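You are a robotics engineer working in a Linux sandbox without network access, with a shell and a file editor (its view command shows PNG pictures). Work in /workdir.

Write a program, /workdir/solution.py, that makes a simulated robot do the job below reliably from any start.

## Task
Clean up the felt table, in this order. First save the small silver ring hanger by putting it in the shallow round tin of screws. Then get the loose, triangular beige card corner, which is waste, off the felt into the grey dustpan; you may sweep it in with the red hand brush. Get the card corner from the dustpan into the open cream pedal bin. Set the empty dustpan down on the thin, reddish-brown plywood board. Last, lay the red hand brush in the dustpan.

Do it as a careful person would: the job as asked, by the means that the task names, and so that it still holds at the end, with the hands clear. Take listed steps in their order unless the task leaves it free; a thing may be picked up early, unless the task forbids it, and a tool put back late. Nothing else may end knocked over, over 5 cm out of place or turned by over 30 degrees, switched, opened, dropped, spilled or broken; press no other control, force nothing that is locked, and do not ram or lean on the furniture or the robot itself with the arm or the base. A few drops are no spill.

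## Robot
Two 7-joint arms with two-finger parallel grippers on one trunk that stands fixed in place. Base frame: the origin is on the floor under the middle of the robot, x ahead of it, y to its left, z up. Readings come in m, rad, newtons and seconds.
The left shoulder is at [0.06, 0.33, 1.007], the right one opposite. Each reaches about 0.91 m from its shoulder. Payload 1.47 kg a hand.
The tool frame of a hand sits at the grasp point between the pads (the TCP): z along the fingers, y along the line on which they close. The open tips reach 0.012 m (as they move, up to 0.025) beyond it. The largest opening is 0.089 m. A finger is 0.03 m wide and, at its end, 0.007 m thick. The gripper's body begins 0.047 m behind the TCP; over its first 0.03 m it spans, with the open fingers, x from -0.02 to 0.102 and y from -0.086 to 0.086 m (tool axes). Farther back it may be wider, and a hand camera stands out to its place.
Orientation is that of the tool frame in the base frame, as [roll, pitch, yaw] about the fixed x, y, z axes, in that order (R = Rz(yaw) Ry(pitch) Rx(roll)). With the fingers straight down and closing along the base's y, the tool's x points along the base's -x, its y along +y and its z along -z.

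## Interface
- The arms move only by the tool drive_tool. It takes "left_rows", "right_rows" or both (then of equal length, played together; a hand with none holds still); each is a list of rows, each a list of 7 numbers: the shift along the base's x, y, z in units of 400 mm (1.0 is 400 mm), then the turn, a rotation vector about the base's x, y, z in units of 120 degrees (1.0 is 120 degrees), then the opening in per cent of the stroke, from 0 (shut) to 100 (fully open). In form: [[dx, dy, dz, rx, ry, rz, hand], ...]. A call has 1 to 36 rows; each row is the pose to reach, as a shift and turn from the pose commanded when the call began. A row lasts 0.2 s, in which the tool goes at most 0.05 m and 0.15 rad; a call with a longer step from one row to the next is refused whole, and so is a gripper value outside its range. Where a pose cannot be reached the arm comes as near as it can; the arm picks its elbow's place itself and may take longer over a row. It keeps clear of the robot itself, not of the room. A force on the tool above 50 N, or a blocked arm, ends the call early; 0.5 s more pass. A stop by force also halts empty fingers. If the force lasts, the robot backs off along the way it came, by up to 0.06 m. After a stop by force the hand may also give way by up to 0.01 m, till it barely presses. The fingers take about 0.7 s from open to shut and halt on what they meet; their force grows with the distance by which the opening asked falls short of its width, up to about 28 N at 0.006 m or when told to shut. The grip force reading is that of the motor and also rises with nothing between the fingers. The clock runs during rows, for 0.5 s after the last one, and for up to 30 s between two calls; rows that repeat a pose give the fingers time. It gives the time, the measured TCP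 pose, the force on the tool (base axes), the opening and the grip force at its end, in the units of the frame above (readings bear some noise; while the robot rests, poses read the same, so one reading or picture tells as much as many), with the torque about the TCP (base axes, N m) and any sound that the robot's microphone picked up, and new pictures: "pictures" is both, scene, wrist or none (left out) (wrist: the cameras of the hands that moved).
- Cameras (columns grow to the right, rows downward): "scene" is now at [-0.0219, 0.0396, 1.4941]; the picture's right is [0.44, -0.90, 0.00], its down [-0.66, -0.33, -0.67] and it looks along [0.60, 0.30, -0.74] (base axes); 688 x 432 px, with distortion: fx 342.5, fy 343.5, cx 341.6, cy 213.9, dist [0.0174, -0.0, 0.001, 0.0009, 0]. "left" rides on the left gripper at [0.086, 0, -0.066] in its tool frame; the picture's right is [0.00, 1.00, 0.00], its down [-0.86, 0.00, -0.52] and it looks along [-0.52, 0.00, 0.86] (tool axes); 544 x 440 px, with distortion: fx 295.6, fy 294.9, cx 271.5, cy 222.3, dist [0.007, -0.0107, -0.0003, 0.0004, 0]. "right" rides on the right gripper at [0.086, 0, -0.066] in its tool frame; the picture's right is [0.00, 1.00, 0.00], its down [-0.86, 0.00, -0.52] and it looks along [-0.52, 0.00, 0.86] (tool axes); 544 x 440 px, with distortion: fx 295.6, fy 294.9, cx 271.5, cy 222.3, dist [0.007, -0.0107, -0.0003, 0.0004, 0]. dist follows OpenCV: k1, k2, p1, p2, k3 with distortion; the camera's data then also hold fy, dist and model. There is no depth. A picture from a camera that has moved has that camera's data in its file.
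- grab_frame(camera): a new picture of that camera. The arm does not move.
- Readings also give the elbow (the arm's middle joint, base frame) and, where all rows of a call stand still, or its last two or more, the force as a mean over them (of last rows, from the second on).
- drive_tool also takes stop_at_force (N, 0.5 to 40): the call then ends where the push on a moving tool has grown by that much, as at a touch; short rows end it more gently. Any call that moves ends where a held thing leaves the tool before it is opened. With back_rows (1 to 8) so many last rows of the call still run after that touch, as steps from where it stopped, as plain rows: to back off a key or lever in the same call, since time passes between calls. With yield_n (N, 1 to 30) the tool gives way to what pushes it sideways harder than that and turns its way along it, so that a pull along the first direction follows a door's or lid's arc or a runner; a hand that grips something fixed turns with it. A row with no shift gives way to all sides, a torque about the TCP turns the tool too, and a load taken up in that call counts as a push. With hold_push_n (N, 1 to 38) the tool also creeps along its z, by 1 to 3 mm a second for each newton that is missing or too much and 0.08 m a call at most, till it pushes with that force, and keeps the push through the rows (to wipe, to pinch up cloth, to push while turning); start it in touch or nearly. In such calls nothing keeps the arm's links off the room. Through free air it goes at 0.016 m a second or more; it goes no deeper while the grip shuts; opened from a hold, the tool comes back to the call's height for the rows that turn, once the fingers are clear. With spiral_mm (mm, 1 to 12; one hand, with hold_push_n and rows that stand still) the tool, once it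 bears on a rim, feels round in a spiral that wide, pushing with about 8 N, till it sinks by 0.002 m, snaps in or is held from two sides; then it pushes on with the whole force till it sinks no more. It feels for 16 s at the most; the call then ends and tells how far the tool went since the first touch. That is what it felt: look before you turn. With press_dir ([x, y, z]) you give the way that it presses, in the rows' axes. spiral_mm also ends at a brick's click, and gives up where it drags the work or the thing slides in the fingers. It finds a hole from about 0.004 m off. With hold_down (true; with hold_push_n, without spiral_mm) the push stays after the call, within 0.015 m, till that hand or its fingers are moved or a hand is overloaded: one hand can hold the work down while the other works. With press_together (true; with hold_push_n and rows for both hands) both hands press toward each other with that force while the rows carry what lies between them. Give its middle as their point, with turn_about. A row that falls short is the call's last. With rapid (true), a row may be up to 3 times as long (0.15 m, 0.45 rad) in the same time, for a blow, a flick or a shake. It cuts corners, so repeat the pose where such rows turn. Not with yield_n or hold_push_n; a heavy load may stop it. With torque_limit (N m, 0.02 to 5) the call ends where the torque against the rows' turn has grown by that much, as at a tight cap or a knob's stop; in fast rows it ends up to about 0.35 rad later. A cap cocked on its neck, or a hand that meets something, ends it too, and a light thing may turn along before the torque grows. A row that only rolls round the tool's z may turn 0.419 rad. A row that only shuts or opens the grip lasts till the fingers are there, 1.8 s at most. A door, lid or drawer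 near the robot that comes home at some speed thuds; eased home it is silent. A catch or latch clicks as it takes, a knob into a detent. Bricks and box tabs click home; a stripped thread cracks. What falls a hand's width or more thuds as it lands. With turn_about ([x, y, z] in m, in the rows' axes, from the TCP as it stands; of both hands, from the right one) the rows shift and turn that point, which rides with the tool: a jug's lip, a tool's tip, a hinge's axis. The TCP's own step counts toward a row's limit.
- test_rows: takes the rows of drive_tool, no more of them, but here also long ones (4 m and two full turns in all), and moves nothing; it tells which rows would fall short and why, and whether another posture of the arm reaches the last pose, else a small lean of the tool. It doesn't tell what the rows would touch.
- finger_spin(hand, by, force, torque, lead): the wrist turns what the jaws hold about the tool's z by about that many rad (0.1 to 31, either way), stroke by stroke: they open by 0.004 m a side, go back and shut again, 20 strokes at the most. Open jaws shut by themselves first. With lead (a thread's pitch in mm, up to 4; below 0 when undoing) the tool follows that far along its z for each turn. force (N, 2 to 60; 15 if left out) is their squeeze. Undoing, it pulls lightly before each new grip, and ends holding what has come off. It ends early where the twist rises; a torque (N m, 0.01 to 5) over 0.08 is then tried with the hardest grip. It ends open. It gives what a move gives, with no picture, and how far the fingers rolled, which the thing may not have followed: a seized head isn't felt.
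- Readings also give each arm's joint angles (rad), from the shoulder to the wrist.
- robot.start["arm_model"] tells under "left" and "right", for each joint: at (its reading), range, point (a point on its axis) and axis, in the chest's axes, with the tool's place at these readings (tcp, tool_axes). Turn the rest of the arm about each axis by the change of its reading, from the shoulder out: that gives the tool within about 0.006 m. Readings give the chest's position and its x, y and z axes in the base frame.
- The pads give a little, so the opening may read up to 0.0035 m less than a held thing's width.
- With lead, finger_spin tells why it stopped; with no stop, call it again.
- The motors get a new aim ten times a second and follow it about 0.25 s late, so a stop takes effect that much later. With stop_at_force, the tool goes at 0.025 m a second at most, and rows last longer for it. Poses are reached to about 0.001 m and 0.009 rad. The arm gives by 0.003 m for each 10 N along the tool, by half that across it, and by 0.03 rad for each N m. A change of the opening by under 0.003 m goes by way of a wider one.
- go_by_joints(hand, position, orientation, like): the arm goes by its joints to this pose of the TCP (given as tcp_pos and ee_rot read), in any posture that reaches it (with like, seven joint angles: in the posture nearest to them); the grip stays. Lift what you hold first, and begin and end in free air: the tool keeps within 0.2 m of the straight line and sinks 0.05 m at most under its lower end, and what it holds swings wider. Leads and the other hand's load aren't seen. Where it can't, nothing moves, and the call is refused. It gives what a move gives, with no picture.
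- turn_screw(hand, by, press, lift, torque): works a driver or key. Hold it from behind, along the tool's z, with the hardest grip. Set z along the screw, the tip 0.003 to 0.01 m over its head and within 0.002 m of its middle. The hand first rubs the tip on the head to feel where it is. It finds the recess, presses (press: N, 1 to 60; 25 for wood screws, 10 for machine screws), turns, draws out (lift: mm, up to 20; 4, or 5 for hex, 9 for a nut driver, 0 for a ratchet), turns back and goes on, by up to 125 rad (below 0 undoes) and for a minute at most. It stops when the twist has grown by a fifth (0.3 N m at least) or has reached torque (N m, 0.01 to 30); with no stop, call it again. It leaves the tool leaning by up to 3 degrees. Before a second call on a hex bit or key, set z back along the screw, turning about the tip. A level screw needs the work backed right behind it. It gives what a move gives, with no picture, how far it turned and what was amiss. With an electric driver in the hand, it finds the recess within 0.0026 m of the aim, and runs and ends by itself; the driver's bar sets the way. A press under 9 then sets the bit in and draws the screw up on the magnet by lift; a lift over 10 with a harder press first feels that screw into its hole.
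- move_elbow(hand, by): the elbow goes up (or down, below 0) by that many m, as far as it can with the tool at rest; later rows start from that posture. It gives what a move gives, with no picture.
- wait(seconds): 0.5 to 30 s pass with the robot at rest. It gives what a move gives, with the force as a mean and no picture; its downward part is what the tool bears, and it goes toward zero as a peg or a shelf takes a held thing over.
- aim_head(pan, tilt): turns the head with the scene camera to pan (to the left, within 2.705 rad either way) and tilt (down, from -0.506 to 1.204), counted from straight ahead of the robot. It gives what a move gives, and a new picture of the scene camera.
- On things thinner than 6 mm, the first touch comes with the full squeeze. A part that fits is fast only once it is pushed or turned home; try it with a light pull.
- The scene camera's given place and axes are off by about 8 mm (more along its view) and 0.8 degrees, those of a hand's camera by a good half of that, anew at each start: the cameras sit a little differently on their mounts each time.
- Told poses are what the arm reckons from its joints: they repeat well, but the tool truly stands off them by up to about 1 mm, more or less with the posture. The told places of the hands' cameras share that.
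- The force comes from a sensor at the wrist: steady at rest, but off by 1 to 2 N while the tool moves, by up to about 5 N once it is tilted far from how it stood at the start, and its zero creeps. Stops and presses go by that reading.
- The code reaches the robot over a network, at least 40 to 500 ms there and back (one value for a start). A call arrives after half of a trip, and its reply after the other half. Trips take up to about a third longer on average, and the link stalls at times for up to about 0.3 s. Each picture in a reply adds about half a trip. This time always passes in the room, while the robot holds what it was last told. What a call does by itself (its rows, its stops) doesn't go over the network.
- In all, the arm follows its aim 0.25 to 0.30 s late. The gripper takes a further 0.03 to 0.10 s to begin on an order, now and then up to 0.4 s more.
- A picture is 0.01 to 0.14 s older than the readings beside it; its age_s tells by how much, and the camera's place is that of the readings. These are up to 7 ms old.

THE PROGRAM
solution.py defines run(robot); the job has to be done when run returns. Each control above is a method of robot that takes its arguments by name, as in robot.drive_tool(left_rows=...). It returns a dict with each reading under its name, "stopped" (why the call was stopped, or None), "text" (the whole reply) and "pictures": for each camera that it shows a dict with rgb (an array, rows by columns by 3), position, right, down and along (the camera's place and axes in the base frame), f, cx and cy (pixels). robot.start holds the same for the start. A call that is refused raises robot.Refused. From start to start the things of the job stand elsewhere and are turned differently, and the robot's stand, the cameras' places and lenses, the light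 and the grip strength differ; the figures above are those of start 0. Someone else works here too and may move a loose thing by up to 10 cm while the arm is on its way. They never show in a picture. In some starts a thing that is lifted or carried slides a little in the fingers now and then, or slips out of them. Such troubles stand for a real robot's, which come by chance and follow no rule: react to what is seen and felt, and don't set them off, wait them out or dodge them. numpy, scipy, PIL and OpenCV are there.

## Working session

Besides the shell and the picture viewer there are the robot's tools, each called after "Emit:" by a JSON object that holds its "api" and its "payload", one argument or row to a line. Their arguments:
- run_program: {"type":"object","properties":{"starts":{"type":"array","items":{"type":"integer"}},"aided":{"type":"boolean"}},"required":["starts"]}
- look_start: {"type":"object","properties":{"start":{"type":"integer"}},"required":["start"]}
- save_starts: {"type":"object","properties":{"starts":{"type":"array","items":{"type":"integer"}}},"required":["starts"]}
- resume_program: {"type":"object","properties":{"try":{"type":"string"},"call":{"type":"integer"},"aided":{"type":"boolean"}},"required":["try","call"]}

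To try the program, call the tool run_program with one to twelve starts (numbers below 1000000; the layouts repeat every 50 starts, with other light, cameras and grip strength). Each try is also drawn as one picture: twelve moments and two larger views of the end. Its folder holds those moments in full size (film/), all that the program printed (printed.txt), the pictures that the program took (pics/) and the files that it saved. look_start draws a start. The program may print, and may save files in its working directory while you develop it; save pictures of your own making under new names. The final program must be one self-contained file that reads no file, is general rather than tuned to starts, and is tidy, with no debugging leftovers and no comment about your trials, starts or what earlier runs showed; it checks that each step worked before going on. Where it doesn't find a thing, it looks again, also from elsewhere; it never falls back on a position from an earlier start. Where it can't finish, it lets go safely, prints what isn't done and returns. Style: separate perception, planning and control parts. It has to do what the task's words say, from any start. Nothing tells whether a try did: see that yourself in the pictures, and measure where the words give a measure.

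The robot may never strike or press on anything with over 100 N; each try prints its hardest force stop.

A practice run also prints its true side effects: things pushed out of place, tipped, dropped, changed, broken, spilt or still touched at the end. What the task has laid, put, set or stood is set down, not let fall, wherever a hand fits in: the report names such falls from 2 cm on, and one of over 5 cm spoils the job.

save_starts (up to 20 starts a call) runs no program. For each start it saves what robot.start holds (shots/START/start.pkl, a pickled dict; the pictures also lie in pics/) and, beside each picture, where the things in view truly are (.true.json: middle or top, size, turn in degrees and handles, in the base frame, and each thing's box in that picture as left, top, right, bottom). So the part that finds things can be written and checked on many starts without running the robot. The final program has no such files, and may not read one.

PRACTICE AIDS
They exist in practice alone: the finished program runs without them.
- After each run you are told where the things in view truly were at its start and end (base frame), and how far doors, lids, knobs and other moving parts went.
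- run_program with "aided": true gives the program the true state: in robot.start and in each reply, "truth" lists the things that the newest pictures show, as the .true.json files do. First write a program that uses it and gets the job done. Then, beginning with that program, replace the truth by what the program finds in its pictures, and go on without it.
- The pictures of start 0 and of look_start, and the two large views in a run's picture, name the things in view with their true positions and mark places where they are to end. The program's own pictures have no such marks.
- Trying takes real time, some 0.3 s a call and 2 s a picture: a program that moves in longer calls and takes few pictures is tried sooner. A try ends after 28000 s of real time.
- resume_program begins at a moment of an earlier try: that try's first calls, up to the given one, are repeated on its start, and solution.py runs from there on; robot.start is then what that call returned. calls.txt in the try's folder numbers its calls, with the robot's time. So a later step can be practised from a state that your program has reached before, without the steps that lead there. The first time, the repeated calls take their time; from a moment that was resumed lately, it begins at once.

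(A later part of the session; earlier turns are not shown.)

```bash
cd /workdir/dev; cat src/30_view.py src/35_fit.py
```

```text
# ======================================================================================
# Perception: cameras
# ======================================================================================

class Grid:
    """A raster laid over a level plane; rows run along x and columns along y."""

    def __init__(self, low, high, cell):
        self.low, self.cell = np.array(low[:2], float), cell
        self.shape = tuple(np.ceil((np.array(high[:2]) - self.low) / cell).astype(int))

    def points(self, z):
        x, y = (self.low[k] + self.cell * np.arange(self.shape[k]) for k in (0, 1))
        return np.stack(np.broadcast_arrays(x[:, None], y[None, :], z), -1)

    def point(self, row, col, z):
        return np.stack(np.broadcast_arrays(self.low[0] + self.cell * np.asarray(row),
                                            self.low[1] + self.cell * np.asarray(col), z), -1)

    def index(self, points):
        """Rows and columns of points, held within the raster."""
        at = np.round((np.asarray(points)[..., :2] - self.low) / self.cell).astype(int)
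        return np.clip(at[..., 0], 0, self.shape[0] - 1), np.clip(at[..., 1], 0, self.shape[1] - 1)


def blur(image, sigma):
    return cv2.GaussianBlur(np.asarray(image, np.float32), (0, 0), sigma)


def grow(mask, by):
    """Dilate a mask by so many pixels, or erode it if that is below zero."""
    disc = cv2.getStructuringElement(cv2.MORPH_ELLIPSE, (2 * abs(by) + 1,) * 2)
    return (cv2.dilate if by > 0 else cv2.erode)(mask.astype(np.uint8), disc) > 0


ANY = (-9, -8, 8, 9)
# For each colour, the bounds (none, full, full, none) on brightness, red, yellow and red less yellow.
COLOURS = {
    "felt": ((-9, -8, .25, .5), (-.16, -.1, .06, .12), (-.3, -.2, .07, .14), ANY),
    "dark": ((-9, -8, .3, .6), (-.2, -.12, .1, .18), (-.3, -.2, .15, .25), ANY),
    "grey": ((-.05, .25, 8, 9), (-.13, -.07, .04, .09), (-.2, -.12, .03, .08), ANY),
    "steel": ((.05, .35, 8, 9), (-.17, -.12, .04, .09), (-.12, -.06, .11, .17), ANY),
    "cream": ((.45, .8, 8, 9), (-.12, -.07, .06, .1), (-.01, .03, .15, .21), ANY),
    "wood": ((-.4, -.1, 8, 9), (.05, .13, .48, .6), (-.1, -.03, .42, .5), (-.03, .02, .22, .32)),
    "sheen": ((1.0, 1.3, 8, 9), (-.04, 0, .2, .3), (-.2, -.12, .05, .12), (-.03, 0, .22, .32)),
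    "card": ((-.5, -.1, 1.3, 1.5), (.05, .1, .2, .26), (.1, .16, .36, .45), (-.26, -.19, -.05, -.01)),
    "red": (ANY, (.35, .6, 8, 9), ANY, (.25, .42, 8, 9)),
    "bristle": ((-.5, .1, 8, 9), (-.03, .01, .15, .3), (.07, .13, .36, .45), (-9, -8, -.09, -.04)),
    "gold": (ANY, (.03, .1, .5, .6), (.4, .5, 8, 9), (-9, -8, -.15, -.08)),
}


def edge_field(image, faint):
    """The direction of the edges in an image as two rasters; edges fainter than a level count less."""
    gx, gy = (cv2.Sobel(blur(image, 0.8), cv2.CV_32F, k, 1 - k) / 8 for k in (0, 1))
    strength = gx * gx + gy * gy + faint ** 2
    return (gx * gx - gy * gy) / strength, 2 * gx * gy / strength


def paint(image, outline, value):
    if outline is not None:
        cv2.fillConvexPoly(image, cv2.convexHull(np.round(outline * 8).astype(np.int32)), value, shift=3)


class View:
    """One picture without its lens distortion, the camera's place, and what the robot leaves in sight."""

    NEAR = 0.03

    def __init__(self, camera, picture, cameras, robot_balls, things=(), carried=()):
        self.camera, self.cameras = camera, cameras
        axes = np.stack([picture[k] for k in ("right", "down", "along")], 1)
        self.told = Pose(np.array(picture["position"]), Rotation.from_matrix(axes).as_matrix())
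        self.focal = np.array([picture["f"], picture.get("fy", picture["f"])])
        self.centre = np.array([picture["cx"], picture["cy"]])
        self.size = picture["rgb"].shape[:2]
        lens = np.vstack([np.column_stack([np.diag(self.focal), self.centre]), UP])
        dist = np.array(picture.get("dist", np.zeros(5)), float)
        self.rgb, framed = (cv2.undistort(np.ascontiguousarray(image), lens, dist)
                            for image in (picture["rgb"], np.ones(self.size, np.float32)))
        self.free = grow(framed > 0.99, -1) & ~self.cover(*robot_balls) & ~self.shadow(carried, 0, 0.008)
        self.close = self.told.p[2] < TABLE + 0.33 or any(
            shape is BIN and norm((pose.p - self.told.p)[:2]) < 0.28 for shape, pose in things)
        self.colour = self.against_felt(self.free & ~self.shadow(things, 0))
        self.likenesses = {}

    @property
    def pose(self):
        return self.told @ self.cameras.offset[self.camera]

    def pixels(self, local):
        """Pixels of points given in the camera's frame; those behind it lie far outside."""
        return np.clip(local[..., :2] / np.maximum(local[..., 2:], 1e-4), -50, 50) * self.focal + self.centre

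    def project(self, points):
        return self.pixels(self.pose.local(points))

    def outline(self, local):
        """The pixels that span a convex body given in the camera's frame; None if it lies behind."""
        ahead = local[:, 2] > self.NEAR
        if ahead.all():
            return self.pixels(local)
        if not ahead.any():
            return None
        front, back = local[ahead][:, None], local[~ahead][None]
        cuts = front + (back - front) * (front[..., 2:] - self.NEAR) / (front[..., 2:] - back[..., 2:])
        return self.pixels(np.vstack([local[ahead], cuts.reshape(-1, 3)]))

    def on_plane(self, pixels, z):
        flat = (np.asarray(pixels, float) - self.centre) / self.focal
        return meet_plane(self.pose, np.column_stack([flat, np.ones(len(flat))]), z)

    def cover(self, centres, radii):
        """The mask of the pixels that balls cover."""
        mask = np.zeros(self.size, np.uint8)
        for centre, radius in zip(self.pose.local(centres), radii):
            if norm(centre) > 1.2 * radius:
                side = unit(np.cross(centre, [0.01, 1.0, 0.0]))
                axes = np.stack([side, np.cross(unit(centre), side), unit(centre)])
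                wide = radius / np.sqrt(1 - (radius / norm(centre)) ** 2)
                paint(mask, self.outline(centre + ring(wide, 0, 12) @ axes), 1)
        return mask > 0

    def shadow(self, things, above, margin=0.005):
        """The mask of the pixels taken up by those parts of some things that reach above a height."""
        mask = np.zeros(self.size, np.uint8)
        for shape, pose in things:
            for part in shape.parts:
                points = pose.place(part.points)
                if points[:, 2].max() > above:
                    swollen = part.points + margin * np.sign(part.points - part.points.mean(0))
                    paint(mask, self.outline(self.pose.local(pose.place(swollen))), 1)
        return mask > 0

    def sample(self, image, points):
        """The values of an image at a raster of points, and zero where these are out of sight."""
        uv = self.project(points).astype(np.float32)
        return cv2.remap(np.asarray(image, np.float32), uv[..., 0], uv[..., 1], cv2.INTER_LINEAR)

    def against_felt(self, bare):
        """Logarithms of brightness, red over green and green over blue, all taken from the felt's."""
        r, g, b = np.moveaxis(np.log(blur(self.rgb, 0.6) + 5), 2, 0)
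        colour = np.stack([(r + 2 * g + b) / 4, blur(r - g, 0.7), blur(g - b, 0.7)])
        rows, cols = (a.ravel() for a in np.mgrid[0:self.size[0]:6, 0:self.size[1]:6])
        spots = self.on_plane(np.stack([cols, rows], 1), TABLE)
        near = bare[rows, cols] & (spots[:, 0] > 0.15) & (norm(spots[:, :2]) < 1.2)
        values = colour[:, rows, cols].T
        usual, leeway = self.cameras.felt.get(self.camera, np.array([np.log(52), 0.03, 0.03])), 0.07
        if self.camera not in self.cameras.felt:
            leeway = 0.22
        values = values[near & (abs(values[:, 1:] - usual[1:]).max(1) < leeway) & (abs(values[:, 0] - usual[0]) < 0.8)]
        if len(values) >= 80:
            darkest = values[values[:, 0] <= np.percentile(values[:, 0], 40)]
            off = abs(values - np.median(darkest, 0)) / (0.5, 0.06, 0.06)
            usual = np.median(values[off.max(1) <= max(1, off.max(1).min())], 0)
            self.cameras.felt.setdefault(self.camera, usual)
        return colour - usual.astype(np.float32)[:, None, None]

    def likeness(self, colour):
        """How much each pixel looks like a named colour, from 0 to 1."""
        if colour not in self.likenesses:
            self.likenesses[colour] = (self.standing_out() if colour == "mirror" else
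                                       np.maximum(self.within("wood"), self.within("sheen")) if colour == "wood" else
                                       self.within(colour))
        return self.likenesses[colour]

    def within(self, colour):
        light, red, yellow = self.colour
        ramps = [np.minimum((value - a) / (b - a), (d - value) / (d - c))
                 for value, (a, b, c, d) in zip((light, red, yellow, red - yellow), COLOURS[colour])]
        glare = 0.8 * (colour in ("cream", "steel", "grey", "sheen")) * (self.rgb.min(2) > 235)
        return np.clip(np.minimum.reduce(ramps), glare, 1).astype(np.float32)

    def standing_out(self):
        """How much each pixel differs from what lies round it; a shadow on the felt does not count."""
        size = 2 * int(0.03 * self.focal[0] / max(self.pose.p[2] - TABLE, 0.12)) + 1
        light, red = self.colour[:2]
        usual_light, usual_red = (
            (cv2.medianBlur(np.clip(128 + gain * value, 0, 255).astype(np.uint8), size) - np.float32(127.5)) / gain
            for value, gain in ((light, 50), (red, 100)))
        contrast = np.maximum(light - usual_light, (usual_light - light) * (usual_light > 0.4))
        contrast = np.maximum(contrast, 1.5 * (usual_red - red))
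        return np.clip((contrast - 0.1) / 0.25, 0, 1) * np.clip((0.2 - red) / 0.08, 0, 1)

    @cached_property
    def edges(self):
        return edge_field(self.colour[0], 0.015)

    @cached_property
    def felt(self):
        """The mask of what looks like felt, with its speckles."""
        return cv2.medianBlur(self.likeness("felt"), 5) > 0.2


def meet_plane(camera, rays, z):
    world = rays @ camera.R.T
    return camera.p + world * ((z - camera.p[2]) / np.minimum(world[:, 2], -1e-3))[:, None]


class Cameras:
    """Finds how each camera truly sits, by making all pictures agree on the felt's speckles."""

    CAMERAS = ("scene", "left", "right")
    SPREAD = np.array([[.006, .006, .010, .010, .010, .010]] + [[.003, .003, .005, .005, .005, .005]] * 2)
    GRID = Grid((0.0, -1.2), (1.3, 1.2), 0.002)
    PATCH, SEARCH = 22, 26

    def __init__(self):
        self.errors = np.zeros((3, 6))
        self.offset = self.offsets(self.errors)
        self.felt, self.maps, self.ties, self.tied = {}, [], [], []

    def offsets(self, errors):
        return {camera: Pose(e[:3], Rotation.from_rotvec(e[3:]).as_matrix())
                for camera, e in zip(self.CAMERAS, errors)}

    def speckles(self, view):
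        """The fine pattern of the felt, seen from above, and where it is in plain sight."""
        points = self.GRID.points(TABLE)
        light = view.sample(view.colour[0], points)
        pattern = np.clip(blur(light, 0.9) - blur(light, 3.5), -0.12, 0.12)
        near = norm(points - view.pose.p) < 1.35
        plain = (view.sample(grow(view.free & ~grow(grow(~view.felt, -3), 4), -2), points) > 0.99) & near
        return pattern * plain, plain

    def add(self, view):
        """Tie a picture to the earlier ones and solve for the mounts again, unless its kind is well tied."""
        kind = (view.camera, view.pose.p[2] < TABLE + 0.3)
        if self.tied.count(kind) >= (4 if view.camera == "scene" else 2):
            return
        pattern, plain = self.speckles(view)
        entry, ties = (view, view.pose, pattern, plain), len(self.ties)
        shared = [np.count_nonzero(plain & other[3]) for other in self.maps]
        for k in np.argsort(shared)[::-1][:4]:
            self.tie(entry, self.maps[k])
        if len(self.ties) > ties or len(self.maps) < 5:
            self.maps.append(entry)
            self.tied.append(kind)
        if len(self.ties) > ties:
            solved = least_squares(self.misfit, (self.errors / self.SPREAD).ravel(), max_nfev=15)
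            self.errors = solved.x.reshape(3, 6) * self.SPREAD
            self.offset = self.offsets(self.errors)

    def tie(self, first, second):
        half, reach = self.PATCH, self.PATCH + self.SEARCH
        share = cv2.blur((first[3] & second[3]).astype(np.float32), (2 * half + 1,) * 2)
        rows, cols = np.nonzero(share[reach:-reach:half, reach:-reach:half] > 0.8)
        pairs = []
        for k in np.unique(np.linspace(0, len(rows) - 1, min(len(rows), 70)).astype(int)):
            row, col = reach + rows[k] * half, reach + cols[k] * half
            patch = first[2][row - half:row + half + 1, col - half:col + half + 1]
            field = second[2][row - reach:row + reach + 1, col - reach:col + reach + 1]
            score = cv2.matchTemplate(field, patch, cv2.TM_CCORR_NORMED)
            r, c = np.unravel_index(score.argmax(), score.shape)
            if 0 < r < len(score) - 1 and 0 < c < len(score) - 1 and score[r, c] > 5 * score.std():
                dr, dc = (0.5 * (a - b) / (a + b - 2 * score[r, c]) for a, b in (
                    (score[r - 1, c], score[r + 1, c]), (score[r, c - 1], score[r, c + 1])))
                pairs.append((row, col, row + r + dr - self.SEARCH, col + c + dc - self.SEARCH))
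        if len(pairs) >= 4:
            pairs = np.array(pairs)
            self.ties.append([(view, pose.local(self.GRID.point(*pairs[:, k:k + 2].T, TABLE)))
                              for k, (view, pose, _, _) in ((0, first), (2, second))])

    def misfit(self, scaled):
        offset = self.offsets(scaled.reshape(3, 6) * self.SPREAD)
        parts = [scaled]
        for tie in self.ties:
            a, b = (meet_plane(view.told @ offset[view.camera], rays, TABLE) for view, rays in tie)
            gap = (a - b)[:, :2].ravel() / 0.003
            parts.append(gap / (1 + gap ** 2) ** 0.3 * min(1.0, np.sqrt(15 / len(a))))
        return np.concatenate(parts)



# ======================================================================================
# Perception: finding things by their outlines and colours
# ======================================================================================

# fill: the share of the outline that has the right colours; clear: the share of its surroundings
# that shows what should lie beneath; seen: the share of the thing that the best picture shows.
Sighting = namedtuple("Sighting", "thing score fill clear seen")

TABLE_GRID = ((0.1, -1.2), (1.2, 1.2))


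def covers(thing, low, high, point):
    local = thing.pose.local(point)[:2]
    return bool((local > low).all() and (local < high).all())


def level_at(point, things):
    """The height of what a thing at this point rests on."""
    if "dustpan" in things and covers(things["dustpan"], *PAN_BODY, point):
< truncated lines 295-325 >
...1."""
        if colour.endswith(" or shade"):
            return np.maximum(self.evidence(colour.split()[0]), 0)
        like = self.view.likeness(colour)
        return (like - np.maximum(self.match, 1 - like)) * self.open


class Window:
    """The part of a picture round a thing, scaled to suit the thing's size."""

    def __init__(self, backdrop, thing):
        self.backdrop, self.view, self.camera, self.shape = backdrop, backdrop.view, backdrop.view.pose, thing.shape
        radius, middle = self.shape.radius, thing.pose.place(self.shape.middle)
        self.rim = np.clip(0.3 * radius, 0.008, 0.02)
        low, high = self.shape.lows.min(0) - 0.03, self.shape.highs.max(0) + 0.03
        bounds = drum((0.24, 0), (0.24, high[2])) if self.shape is BIN else box(*np.ravel((low, high), "F"))
        span = self.view.outline(self.camera.local(thing.pose.place(bounds)))
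        limits = np.array(self.view.size[::-1]) - 1
        self.low, high = np.clip([span.min(0), span.max(0)] if span is not None else np.zeros((2, 2)), 0, limits)
        self.depth = max(self.camera.local(middle)[2], 0.1)
        self.scale = min(self.depth / self.view.focal[0] / max(radius / 70, 0.0006), 3.0)
        self.size = tuple(((high - self.low) * self.scale).astype(int) + 1)
        self.colours = sorted({part.colour for part in self.shape.parts})
        self.evidence = [self.cut(backdrop.evidence(colour)) for colour in self.colours]

    def cut(self, image):
        image = np.asarray(image, np.float32)
        to_image = np.column_stack([np.eye(2) / self.scale, self.low])
        return cv2.warpAffine(blur(image, 0.4 / self.scale) if self.scale < 0.7 else image, to_image, self.size,
                              flags=cv2.INTER_LINEAR | cv2.WARP_INVERSE_MAP)

    def labels(self, pose):
        """For each pixel, which of the thing's colours it would show: 1, 2, ..., or 0 for none."""
        seen_from = self.camera.inverse() @ pose
        labels = np.zeros(self.size[::-1], np.uint8)
        for k in np.argsort(-norm(seen_from.place(self.shape.lows + self.shape.highs) + seen_from.p)):
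            points, colour = self.shape.parts[k]
            outline = self.view.outline(seen_from.place(points))
            if outline is not None:
                paint(labels, (outline - self.low) * self.scale, 1 + self.colours.index(colour))
        return labels

    def score(self, pose):
        """The evidence for a pose, in pixels of the picture."""
        labels = self.labels(pose)
        return sum(evidence[labels == k + 1].sum() for k, evidence in enumerate(self.evidence)) / self.scale ** 2

    def tally(self, pose):
        """The pixels in sight within the outline and how many fit, and the same for a rim round it."""
        labels, in_sight = self.labels(pose), self.cut(self.backdrop.open) > 0.5
        fitting = 0.0
        for k, colour in enumerate(self.colours):
            fits = self.cut(self.view.likeness(colour)) if colour == "dark" else (self.evidence[k] + 1) / 2
            fitting += fits[(labels == k + 1) & in_sight].sum()
        rim = self.rim * self.view.focal[0] / self.depth * self.scale
        away = cv2.distanceTransform((labels == 0).astype(np.uint8), cv2.DIST_L2, 3)
        around = (away > 0.3 * rim) & (away < 1.3 * rim) & in_sight
        clear = self.cut(self.backdrop.match)[around].sum()
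        return np.array([np.count_nonzero(labels * in_sight), fitting, around.sum(), clear]) / self.scale ** 2


class EdgeWindow:
    """A close picture of a large thing, judged by its edges."""

    OFFSETS = np.linspace(-0.012, 0.012, 25)
    BREADTH = 20

    def __init__(self, backdrop, thing):
        self.backdrop, self.view, self.camera = backdrop, backdrop.view, backdrop.view.pose
        self.edges = thing.shape.edges
        self.lengthwise = abs(self.edges[:, 1] - self.edges[:, 0]).argmax(1) == 0
        self.field = np.dstack([*self.view.edges, np.ones(self.view.size)]).astype(np.float32)
        self.field *= grow(backdrop.open, -2)[..., None]

    def responses(self, pose):
        """For each edge, its pixels in sight and how many lie on a like edge at each sideways offset."""
        ends = (self.camera.inverse() @ pose).place(self.edges)
        first, last = self.view.pixels(ends[:, 0]), self.view.pixels(ends[:, 1])
        length = norm(last - first) * (ends[..., 2].min(1) > 0.06)
        nx, ny = unit((last - first)[:, ::-1] * (1, -1) + 1e-6).T
        sideways = np.stack([nx, ny], 1) * self.view.focal[0] / np.maximum(ends[..., 2].mean(1), 0.06)[:, None]
        spots = np.linspace(first, last, 14)[1:-1, :, None] + sideways[:, None] * self.OFFSETS[:, None]
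        spots = spots.reshape(12, -1, 2).astype(np.float32)
        found = cv2.remap(self.field, spots, None, cv2.INTER_LINEAR).mean(0).reshape(len(ends), -1, 3)
        alike = found[..., 0] * (ny * ny - nx * nx)[:, None] + found[..., 1] * (2 * nx * ny)[:, None]
        return length * found[:, len(self.OFFSETS) // 2, 2], length[:, None] * np.maximum(alike, 0)

    def score(self, pose):
        return self.BREADTH * (self.responses(pose)[1] * (1 - abs(self.OFFSETS) / 0.012)).max(1).sum()

    def tally(self, pose):
        """As for a window; of the edges along and across the thing, those that fit worse count."""
        in_sight, alike = self.responses(pose)
        met = alike[:, abs(self.OFFSETS) < 0.0025].max(1)
        fill = min((met[kind].sum() + 10) / (in_sight[kind].sum() + 15) for kind in (self.lengthwise, ~self.lengthwise))
        return self.BREADTH * in_sight.sum() * np.array([1, fill, 1, 1])


def by_edges(shape, view):
    return view.close and len(shape.edges) > 0


def share_in_sight(backdrop, thing):
    points = thing.pose.place(0.8 * thing.shape.skin + 0.2 * thing.shape.middle)
    return float(backdrop.view.sample(backdrop.open, points[None]).mean())


def fit(thing, backdrops, others, anchor=None):
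    """Move and turn a thing till its outline fits the pictures best; None if they do not show it.

    Where the pictures leave it open, the thing keeps to the anchor, its last known pose.
    """
    shape, level = thing.shape, thing.pose.p[2]
    if max(share_in_sight(backdrop, thing) for backdrop in backdrops) < 0.1:
        return None
    windows = [(EdgeWindow if by_edges(shape, backdrop.view) else Window)(backdrop, thing) for backdrop in backdrops]
    arm = 0.6 * norm(shape.corners[:, :2]).max()
    area = sum(window.tally(thing.pose)[0] for window in windows)

    def score(state):
        pose = Pose.flat(state[0], state[1], state[2] / arm, level)
        off = [*(pose.p - anchor.p)[:2], arm * wrap(pose.yaw - anchor.yaw)] if anchor else 0
        return sum(window.score(pose) for window in windows) - area * np.minimum(np.abs(off), 0.03).sum()

    state, axes = np.array([*thing.pose.p[:2], thing.pose.yaw * arm]), rot_z(thing.pose.yaw).T
    if shape is TIN or shape is BIN and all(window.view.close for window in windows):
        axes = axes[:2]
    elif shape is BIN and not anchor:
        state = climb(score, state, 0.012, axes[:2])
        state = max((state + (0, 0, yaw * arm) for yaw in wrap(turns(18))), key=score)
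    state = climb(score, state, min(0.012, 0.25 * shape.radius), axes)
    found = resting(shape, state[0], state[1], state[2] / arm, others)
    inside, fitting, around, clear = sum(window.tally(found.pose) for window in windows)
    seen = max(share_in_sight(window.backdrop, found) for window in windows)
    return Sighting(found, score(state), fitting / max(inside, 20), clear / max(around, 20), seen)


def climb(score, state, step, axes):
    """A local maximum, found by trial steps that shrink."""
    best = score(state)
    for _ in range(60):
        before = state
        for axis in axes:
            for trial in (state + step * axis, state - step * axis):
                value = score(trial)
                if value > best:
                    best, state = value, trial
                    break
        if state is before:
            step /= 2
            if step < 0.0003:
                break
        elif score(2 * state - before) > best:
            state = 2 * state - before
            best = score(state)
    return state


def rough_places(shape, backdrops, others, bounds, count):
    """The places within reach where the pictures, laid flat, best match the thing's plan."""
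    backdrops = [backdrop for backdrop in backdrops if not by_edges(shape, backdrop.view)]
    if not backdrops:
        return
    cell = np.clip(shape.radius / 14, 0.002, 0.012)
    grid = Grid(*bounds, cell)
    half = int(norm(shape.corners[:, :2]).max() / cell) + 10
    layers = {}
    for part, low, high in zip(shape.parts, shape.lows[:, 2], shape.highs[:, 2]):
        if part.colour != "dark":
            layers.setdefault((part.colour, round((0.8 * low + 0.2 * high) / 0.02) * 0.02), []).append(part)
    maps = {(colour, z): flat_map(backdrops, [b.evidence(colour) for b in backdrops], grid.points(TABLE + z))
            for colour, z in layers}
    clutter = flat_map(backdrops, [(1 - b.match) * b.open for b in backdrops], grid.points(TABLE))
    clutter_weight = 0 if shape is BIN else 0.7 if shape.radius > 0.1 else 2.0
    yaws = turns(1 if shape is TIN else 12 if shape.radius < 0.03 else 24)
    scores = np.zeros((len(yaws), *grid.shape), np.float32)
    for score, yaw in zip(scores, yaws):
        whole = np.zeros((2 * half + 1,) * 2, bool)
        for key, parts in layers.items():
            plan = np.zeros(whole.shape, np.uint8)
            for part in parts:
                paint(plan, (part.points @ rot_z(yaw).T)[:, 1::-1] / cell + half, 1)
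            score += correlate(maps[key], plan)
            whole |= plan > 0
        rim = grow(whole, 8 if shape.radius < 0.1 else 5) & ~grow(whole, 3)
        score -= correlate(clutter, rim * clutter_weight * whole.sum() / rim.sum())
    reach = np.minimum(*(norm(grid.points(TABLE) - shoulder) for shoulder in SHOULDER.values()))
    best = scores.max(0) * (reach < (1.1 if shape.name in ("brush", "board") else 0.93))
    for _ in range(count):
        row, col = np.unravel_index(best.argmax(), best.shape)
        if best[row, col] <= 0:
            return
        yield resting(shape, *grid.point(row, col, TABLE)[:2], yaws[scores[:, row, col].argmax()], others)
        cv2.circle(best, (int(col), int(row)), int(np.clip(shape.radius, 0.03, 0.08) / cell), 0, -1)


def correlate(image, kernel):
    return cv2.filter2D(image, -1, kernel.astype(np.float32), borderType=cv2.BORDER_CONSTANT)


def flat_map(backdrops, images, points):
    """The mean of some pictures' values at a raster of points; the nearer pictures count more."""
    total, weight = 0.0, 0.05
    for backdrop, image in zip(backdrops, images):
        near = 1 / np.maximum(norm(points - backdrop.view.pose.p), 0.3) ** 2
        total = total + near * backdrop.view.sample(image, points)
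        weight = weight + near * backdrop.view.sample(backdrop.open, points)
    return (total / weight).astype(np.float32)


def hanger_in_tin(view, tin):
    """How well the hanger's outline matches the edges within the tin in a close picture, up to 1."""
    cell, half = 0.0007, 30
    points = Grid(tin.pose.p - TIN_RADIUS, tin.pose.p + TIN_RADIUS, cell).points(tin.pose.p[2] + 0.005)
    off_middle = norm((points - tin.pose.p)[..., :2])
    inside = (off_middle < TIN_RADIUS - 0.006) * (view.sample(grow(view.free, -2), points) > 0.99)
    edges = [field * inside for field in edge_field(view.sample(view.colour[0], points), 0.012)]
    best = 0.0
    for yaw, pitch in product(turns(36), (0, 0.4, 0.8)):
        plan = np.zeros((2 * half + 1,) * 2, np.uint8)
        for part in HANGER.parts:
            paint(plan, (part.points @ (rot_z(yaw) @ rot_y(pitch)).T)[:, 1::-1] / cell + half, 1)
        wanted = edge_field(plan, 0.2)
        score = sum(correlate(field, kernel) for field, kernel in zip(edges, wanted)) / np.hypot(*wanted).sum()
        best = max(best, score[off_middle < TIN_RADIUS - 0.012].max())
    return best


def card_in_bin(view, bin_):
    """The area of the largest beige patch on the bin's floor, in a picture taken from above."""
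    cell = 0.002
    points = Grid(bin_.pose.p - BIN_RADIUS, bin_.pose.p + BIN_RADIUS, cell).points(TABLE + 0.04)
    at_mouth = points + (view.pose.p - points) * (BIN_HEIGHT - 0.04) / (view.pose.p[2] - TABLE - 0.04)
    inside = np.maximum(*(norm((p - bin_.pose.p)[..., :2]) for p in (points, at_mouth))) < BIN_RADIUS - 0.012
    inside &= view.sample(view.free, points) > 0.99
    if not inside.any():
        return 0.0
    light, red, yellow = (blur(view.sample(channel, points), 1.5) for channel in view.colour)
    beige = inside & (red + yellow > np.median((red + yellow)[inside]) + 0.12) & (light > np.median(light[inside]) + 0.1)
    areas = cv2.connectedComponentsWithStats(grow(grow(beige, -2), 2).astype(np.uint8))[2][1:, cv2.CC_STAT_AREA]
    return areas.max(initial=0) * cell ** 2


def table_front(views, things):
    """The table's front edge: the level direction from it across the table, and its offset that way."""
    grid = Grid((-0.1, -1.0), (0.8, 1.0), 0.005)
    points, rise = grid.points(TABLE), 0.0
    for view in views:
        in_sight = grow(view.sample(view.free & ~view.shadow(things.values(), 0), points) > 0.99, -3)
        felt = blur(view.sample(view.felt, points), 1.0)
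        rise = rise + np.stack([cv2.Sobel(felt, cv2.CV_32F, k, 1 - k) * in_sight for k in (0, 1)], -1)
    edge = norm(rise) > 0.5
    points, rise = points[edge][:, :2], rise[edge]
    best = (-np.inf, None, None)
    for across in map(heading, np.radians(np.arange(-70, 70.1, 0.5))):
        votes, offsets = np.histogram(points @ across[:2], np.arange(-0.1, 0.55, 0.005), weights=rise @ across[:2])
        votes = np.convolve(votes, (1, 2, 1), "same")
        best = max(best, (votes.max(), across, offsets[votes.argmax()]), key=lambda entry: entry[0])
    return best[1:]


def find_frame(views, things, front):
    """The face of the big gold frame that leans at the table's end; None if its foot is not seen."""
    (across, edge), bin_ = front, things["bin"].pose.p
    points = Grid(*TABLE_GRID, 0.005).points(TABLE)
    gold = np.zeros(points.shape[:2], bool)
    for view in views:
        seen = view.sample(view.likeness("gold") * (view.free & ~view.shadow(things.values(), 0)), points) > 0.4
        gold |= grow(grow(seen, -1), 1)
    points = points[gold & (points @ across > edge + 0.03) & (points @ across < edge + 0.85)]
    gaps = []
    for side in (1, -1):
        beyond = np.sort((points - bin_) @ np.cross(UP, across) * side)
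        gaps += [(gap, side) for gap in beyond[beyond > 0.1][20:21] if gap < 0.55]
    if not gaps:
        return None
    gap, side = min(gaps)
    outward = side * np.cross(UP, across)
    normal = outward * np.cos(FRAME_LEAN) - UP * np.sin(FRAME_LEAN)
    return Wall(normal, (bin_ + (gap - 0.015) * outward) @ normal)
```

```bash
cd /workdir/dev; cat src/40_eyes.py
```

```text
# ======================================================================================
# Perception: keeping track of the table
# ======================================================================================

# The least fill, clear and seen with which a sighting counts.
LEAST = {"bin": (.80, .00, .35), "dustpan": (.80, .65, .45), "board": (.78, .58, .30), "card": (.70, .76, .60),
         "tin": (.73, .78, .70), "brush": (.62, .45, .45), "hanger": (.62, .88, .80)}
# How much less is needed of a thing that is seen about where it is known to be.
LENIENCY = np.array([.10, .22, .22])


def middle_of(thing):
    return thing.pose.place(thing.shape.middle)


def shows_well(view, thing):
    """Whether a camera is near enough to a thing, and looks down on it steeply enough."""
    ray = view.pose.p - thing.pose.p
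    return norm(ray) < 35 * thing.shape.radius and ray[2] > 0.55 * norm(ray)


class Eyes:
    """Takes pictures and keeps the places of the things up to date.

    A thing is doubted while its place is only a guess; the doubt tells how far off that may be.
    """

    CELLS = Grid(*TABLE_GRID, 0.02)
    NUDGE, ANYWHERE = 0.13, 3.0

    def __init__(self, arms):
        self.arms, self.cameras = arms, Cameras()
        self.things, self.doubted, self.missed = {}, {}, []
        self.front, self.walls = None, []
        self.bare = np.zeros(self.CELLS.shape, bool)

    def knows(self, name):
        return name in self.things and name not in self.doubted

    def expect(self, shape, pose):
        """Note where a thing should have come to rest."""
        x, y, _ = pose.place(shape.middle) - rot_z(pose.yaw) @ shape.middle
        self.things[shape.name] = resting(shape, x, y, pose.yaw, self.others(shape.name))
        self.doubted[shape.name] = self.NUDGE + 0.6 * max(0, pose.p[2] - TABLE)

    def whereabouts(self, name):
        """A point on the table, and the distance from it within which the whole of a thing lies."""
        if name not in self.things:
            return np.array([0.6, 0.3, TABLE]), self.ANYWHERE
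        thing = self.things[name]
        return np.append(middle_of(thing)[:2], TABLE), self.doubted.get(name, self.NUDGE) + thing.shape.radius

    def others(self, name):
        """The things that lie on the table for sure, all but one."""
        held = self.arms.load and self.arms.load.shape.name
        return {key: thing for key, thing in self.things.items() if key not in (name, held, *self.doubted)}

    def view(self, camera, picture):
        centres, radii = self.arms.balls()
        view = View(camera, picture, self.cameras, (centres, 1.1 * radii), self.others(None).values(),
                    self.arms.carried())
        self.cameras.add(view)
        return view

    def start_views(self):
        return [self.view(camera, picture) for camera, picture in self.arms.robot.start["pictures"].items()]

    def from_hand(self, hand):
        return self.view(hand, self.arms.call("grab_frame", camera=hand)["pictures"][hand])

    def from_head(self, point):
        ray = point - HEAD
        tilt = np.clip(np.arctan2(-ray[2], norm(ray[:2])), -0.5, 1.2)
        reply = self.arms.call("aim_head", pan=float(bearing(ray)), tilt=float(tilt))
        return self.view("scene", reply["pictures"]["scene"])

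    def backdrops(self, thing, views):
        return [Backdrop(view, thing.shape, thing.pose.p[2], self.others(thing.shape.name)) for view in views]

    def share_seen(self, name, views):
        thing = self.things[name]
        return max(share_in_sight(backdrop, thing) for backdrop in self.backdrops(thing, views))

    def counts(self, sighting):
        """Whether a sighting is good enough to be taken for the thing."""
        shape, known = sighting.thing.shape, self.things.get(sighting.thing.shape.name)
        in_place = known and norm(middle_of(sighting.thing) - middle_of(known)) < 0.015 + 0.1 * shape.radius
        return (np.array(sighting[2:]) >= LEAST[shape.name] - LENIENCY * bool(in_place)).all()

    def is_mirage(self, sighting, views):
        """Whether a thing seen from afar lies where a close look has already found nothing."""
        thing = sighting.thing
        return not any(view.close for view in views) and any(
            name == thing.shape.name and norm(place - middle_of(thing)) < 0.02 for name, place in self.missed)

    def sightings(self, name, views):
        """The fits of a thing, on any of its sides, to the likeliest places where it may be."""
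        known, others = self.things.get(name), self.others(name)
        middle, reach = self.whereabouts(name)
        bounds = np.maximum(middle[:2] - reach, TABLE_GRID[0]), np.minimum(middle[:2] + reach, TABLE_GRID[1])
        for shape in STANCES[name] if known else STANCES[name][:1]:
            backdrops = self.backdrops(Thing(shape, known.pose if known else Pose.flat(0, 0, 0)), views)
            anchor = known.pose if known and known.shape is shape else None
            starts = list(rough_places(shape, backdrops, others, bounds, 4 if reach > 0.5 else 2))
            for start in starts + [known] * bool(anchor):
                sighting = fit(start, backdrops, others, anchor)
                if sighting and self.counts(sighting) and not self.is_mirage(sighting, views):
                    as_known = anchor and (name in self.doubted or norm(anchor.turn_to(sighting.thing.pose)) < 0.6)
                    yield sighting._replace(score=sighting.score * (1.0 if as_known else 0.88))

    def find(self, name, views):
        """Look for a thing in some pictures; True if it is found."""
        best = max(self.sightings(name, views), key=lambda sighting: sighting.score, default=None)
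        if best:
            self.things[name] = best.thing
            self.doubted.pop(name, None)
        return bool(best)

    def review(self, views, but=None):
        """Catch up with any thing that the pictures show to have moved."""
        for name, thing in self.others(but).items():
            good = [view for view in views if shows_well(view, thing)]
            if not good or self.share_seen(name, good) < max(0.6, LEAST[name][2]):
                continue
            sighting = fit(thing, self.backdrops(thing, good), self.others(name), thing.pose)
            if sighting and (np.array(sighting[2:]) >= LEAST[name]).all():
                self.things[name] = sighting.thing
            elif not (sighting and self.counts(sighting)) and not self.find(name, views):
                self.doubted[name] = self.NUDGE
        self.map_room(views)

    def check(self, hand, name):
        """Measure a thing again from close by; False if it should be in sight but is not found."""
        views = [self.from_hand(hand)]
        if self.things[name].shape.radius > 0.2 and self.share_seen(name, views) < 0.3:
            views = [self.from_head(middle_of(self.things[name]))]
        if not self.find(name, views) and self.share_seen(name, views) > max(0.5, LEAST[name][2]):
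            self.doubted.setdefault(name, self.NUDGE)
            self.missed += [(name, middle_of(self.things[name]))] * (name == "hanger")
        self.review(views, but=name)
        return self.knows(name)

    def sees_inside(self, vessel, view):
        """Whether a picture shows the hanger in the tin, or the card in the bin."""
        thing = self.things[vessel]
        if vessel == "tin":
            return norm(view.pose.p - thing.pose.p) < 0.4 and hanger_in_tin(view, thing) > 0.41
        return card_in_bin(view, thing) > 6e-4

    def map_room(self, views):
        """Note the table's edge, the frame at its end, and where the felt is bare."""
        things = self.others(None)
        self.front = self.front or table_front(views, things)
        frame = "bin" in things and find_frame(views, things, self.front)
        if frame and (not self.walls or -0.04 < frame.offset - self.walls[0].offset < 0):
            self.walls = [frame]
        for view in views:
            shown = self.shows(view, 1.3)
            self.bare[shown] = view.sample(grow(view.felt, -2), self.CELLS.points(TABLE))[shown] > 0.9

    def shows(self, view, farthest):
        """The cells of the table that a picture shows from no farther than a distance."""
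        points = self.CELLS.points(TABLE)
        in_sight = grow(view.free & ~view.shadow(self.others(None).values(), TABLE + 0.012), -3)
        return (view.sample(in_sight, points) > 0.99) & (norm(points - view.pose.p) < farthest)

    def table_cells(self):
        """The cells of the table on which a thing may lie within reach."""
        points = self.CELLS.points(TABLE + 0.01)
        across, edge = self.front
        cells = np.minimum(*(norm(points - shoulder) for shoulder in SHOULDER.values())) < 1.0
        cells &= (points @ across > edge) & (norm(points - self.things["bin"].pose.p) > BIN_RADIUS)
        for wall in self.walls:
            cells &= points @ wall.normal < wall.offset
        return cells
```

```bash
cd /workdir/dev; sed -n 14,62p src/35_fit.py
```

```text
def covers(thing, low, high, point):
    local = thing.pose.local(point)[:2]
    return bool((local > low).all() and (local < high).all())


def level_at(point, things):
    """The height of what a thing at this point rests on."""
    if "dustpan" in things and covers(things["dustpan"], *PAN_BODY, point):
        return things["dustpan"].pose.p[2] + PAN_FLOOR
    if "board" in things and covers(things["board"], -BOARD_HALF, BOARD_HALF, point):
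        return TABLE + BOARD_TOP
    return TABLE


def resting(shape, x, y, yaw, others):
    """A thing at a place on the table, at the height of what lies there."""
    if shape.name in ("board", "bin"):
        return Thing(shape, Pose.flat(x, y, yaw))
    return Thing(shape, Pose.flat(x, y, yaw, level_at(Pose.flat(x, y, yaw).place(shape.middle), others)))


class Backdrop:
    """What one picture would show without a certain thing, and where that thing would be hidden."""

    def __init__(self, view, shape, level, others):
        above = level + shape.highs[:, 2].max() / 3
        self.view, self.open = view, view.free & ~view.shadow(others.values(), above)
        self.match = view.likeness("felt")
        flat = [(pose.place(part.points), part.colour) for other, pose in others.values() for part in other.parts]
        for points, colour in sorted(flat, key=lambda entry: entry[0][:, 2].max()):
            if points[:, 2].max() <= above + 0.004:
                area = np.zeros(view.size, np.uint8)
                paint(area, view.outline(view.pose.local(points)), 1)
                self.match = np.where(area, view.likeness(colour.split()[0]), self.match)
        if shape is HANGER:
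            self.match = self.match * (1 - view.likeness("mirror"))

    def evidence(self, colour):
        """How much each pixel speaks for a colour rather than for the backdrop, from -1 to 1."""
        if colour.endswith(" or shade"):
            return np.maximum(self.evidence(colour.split()[0]), 0)
        like = self.view.likeness(colour)
        return (like - np.maximum(self.match, 1 - like)) * self.open


class Window:
    """The part of a picture round a thing, scaled to suit the thing's size."""

    def __init__(self, backdrop, thing):
```

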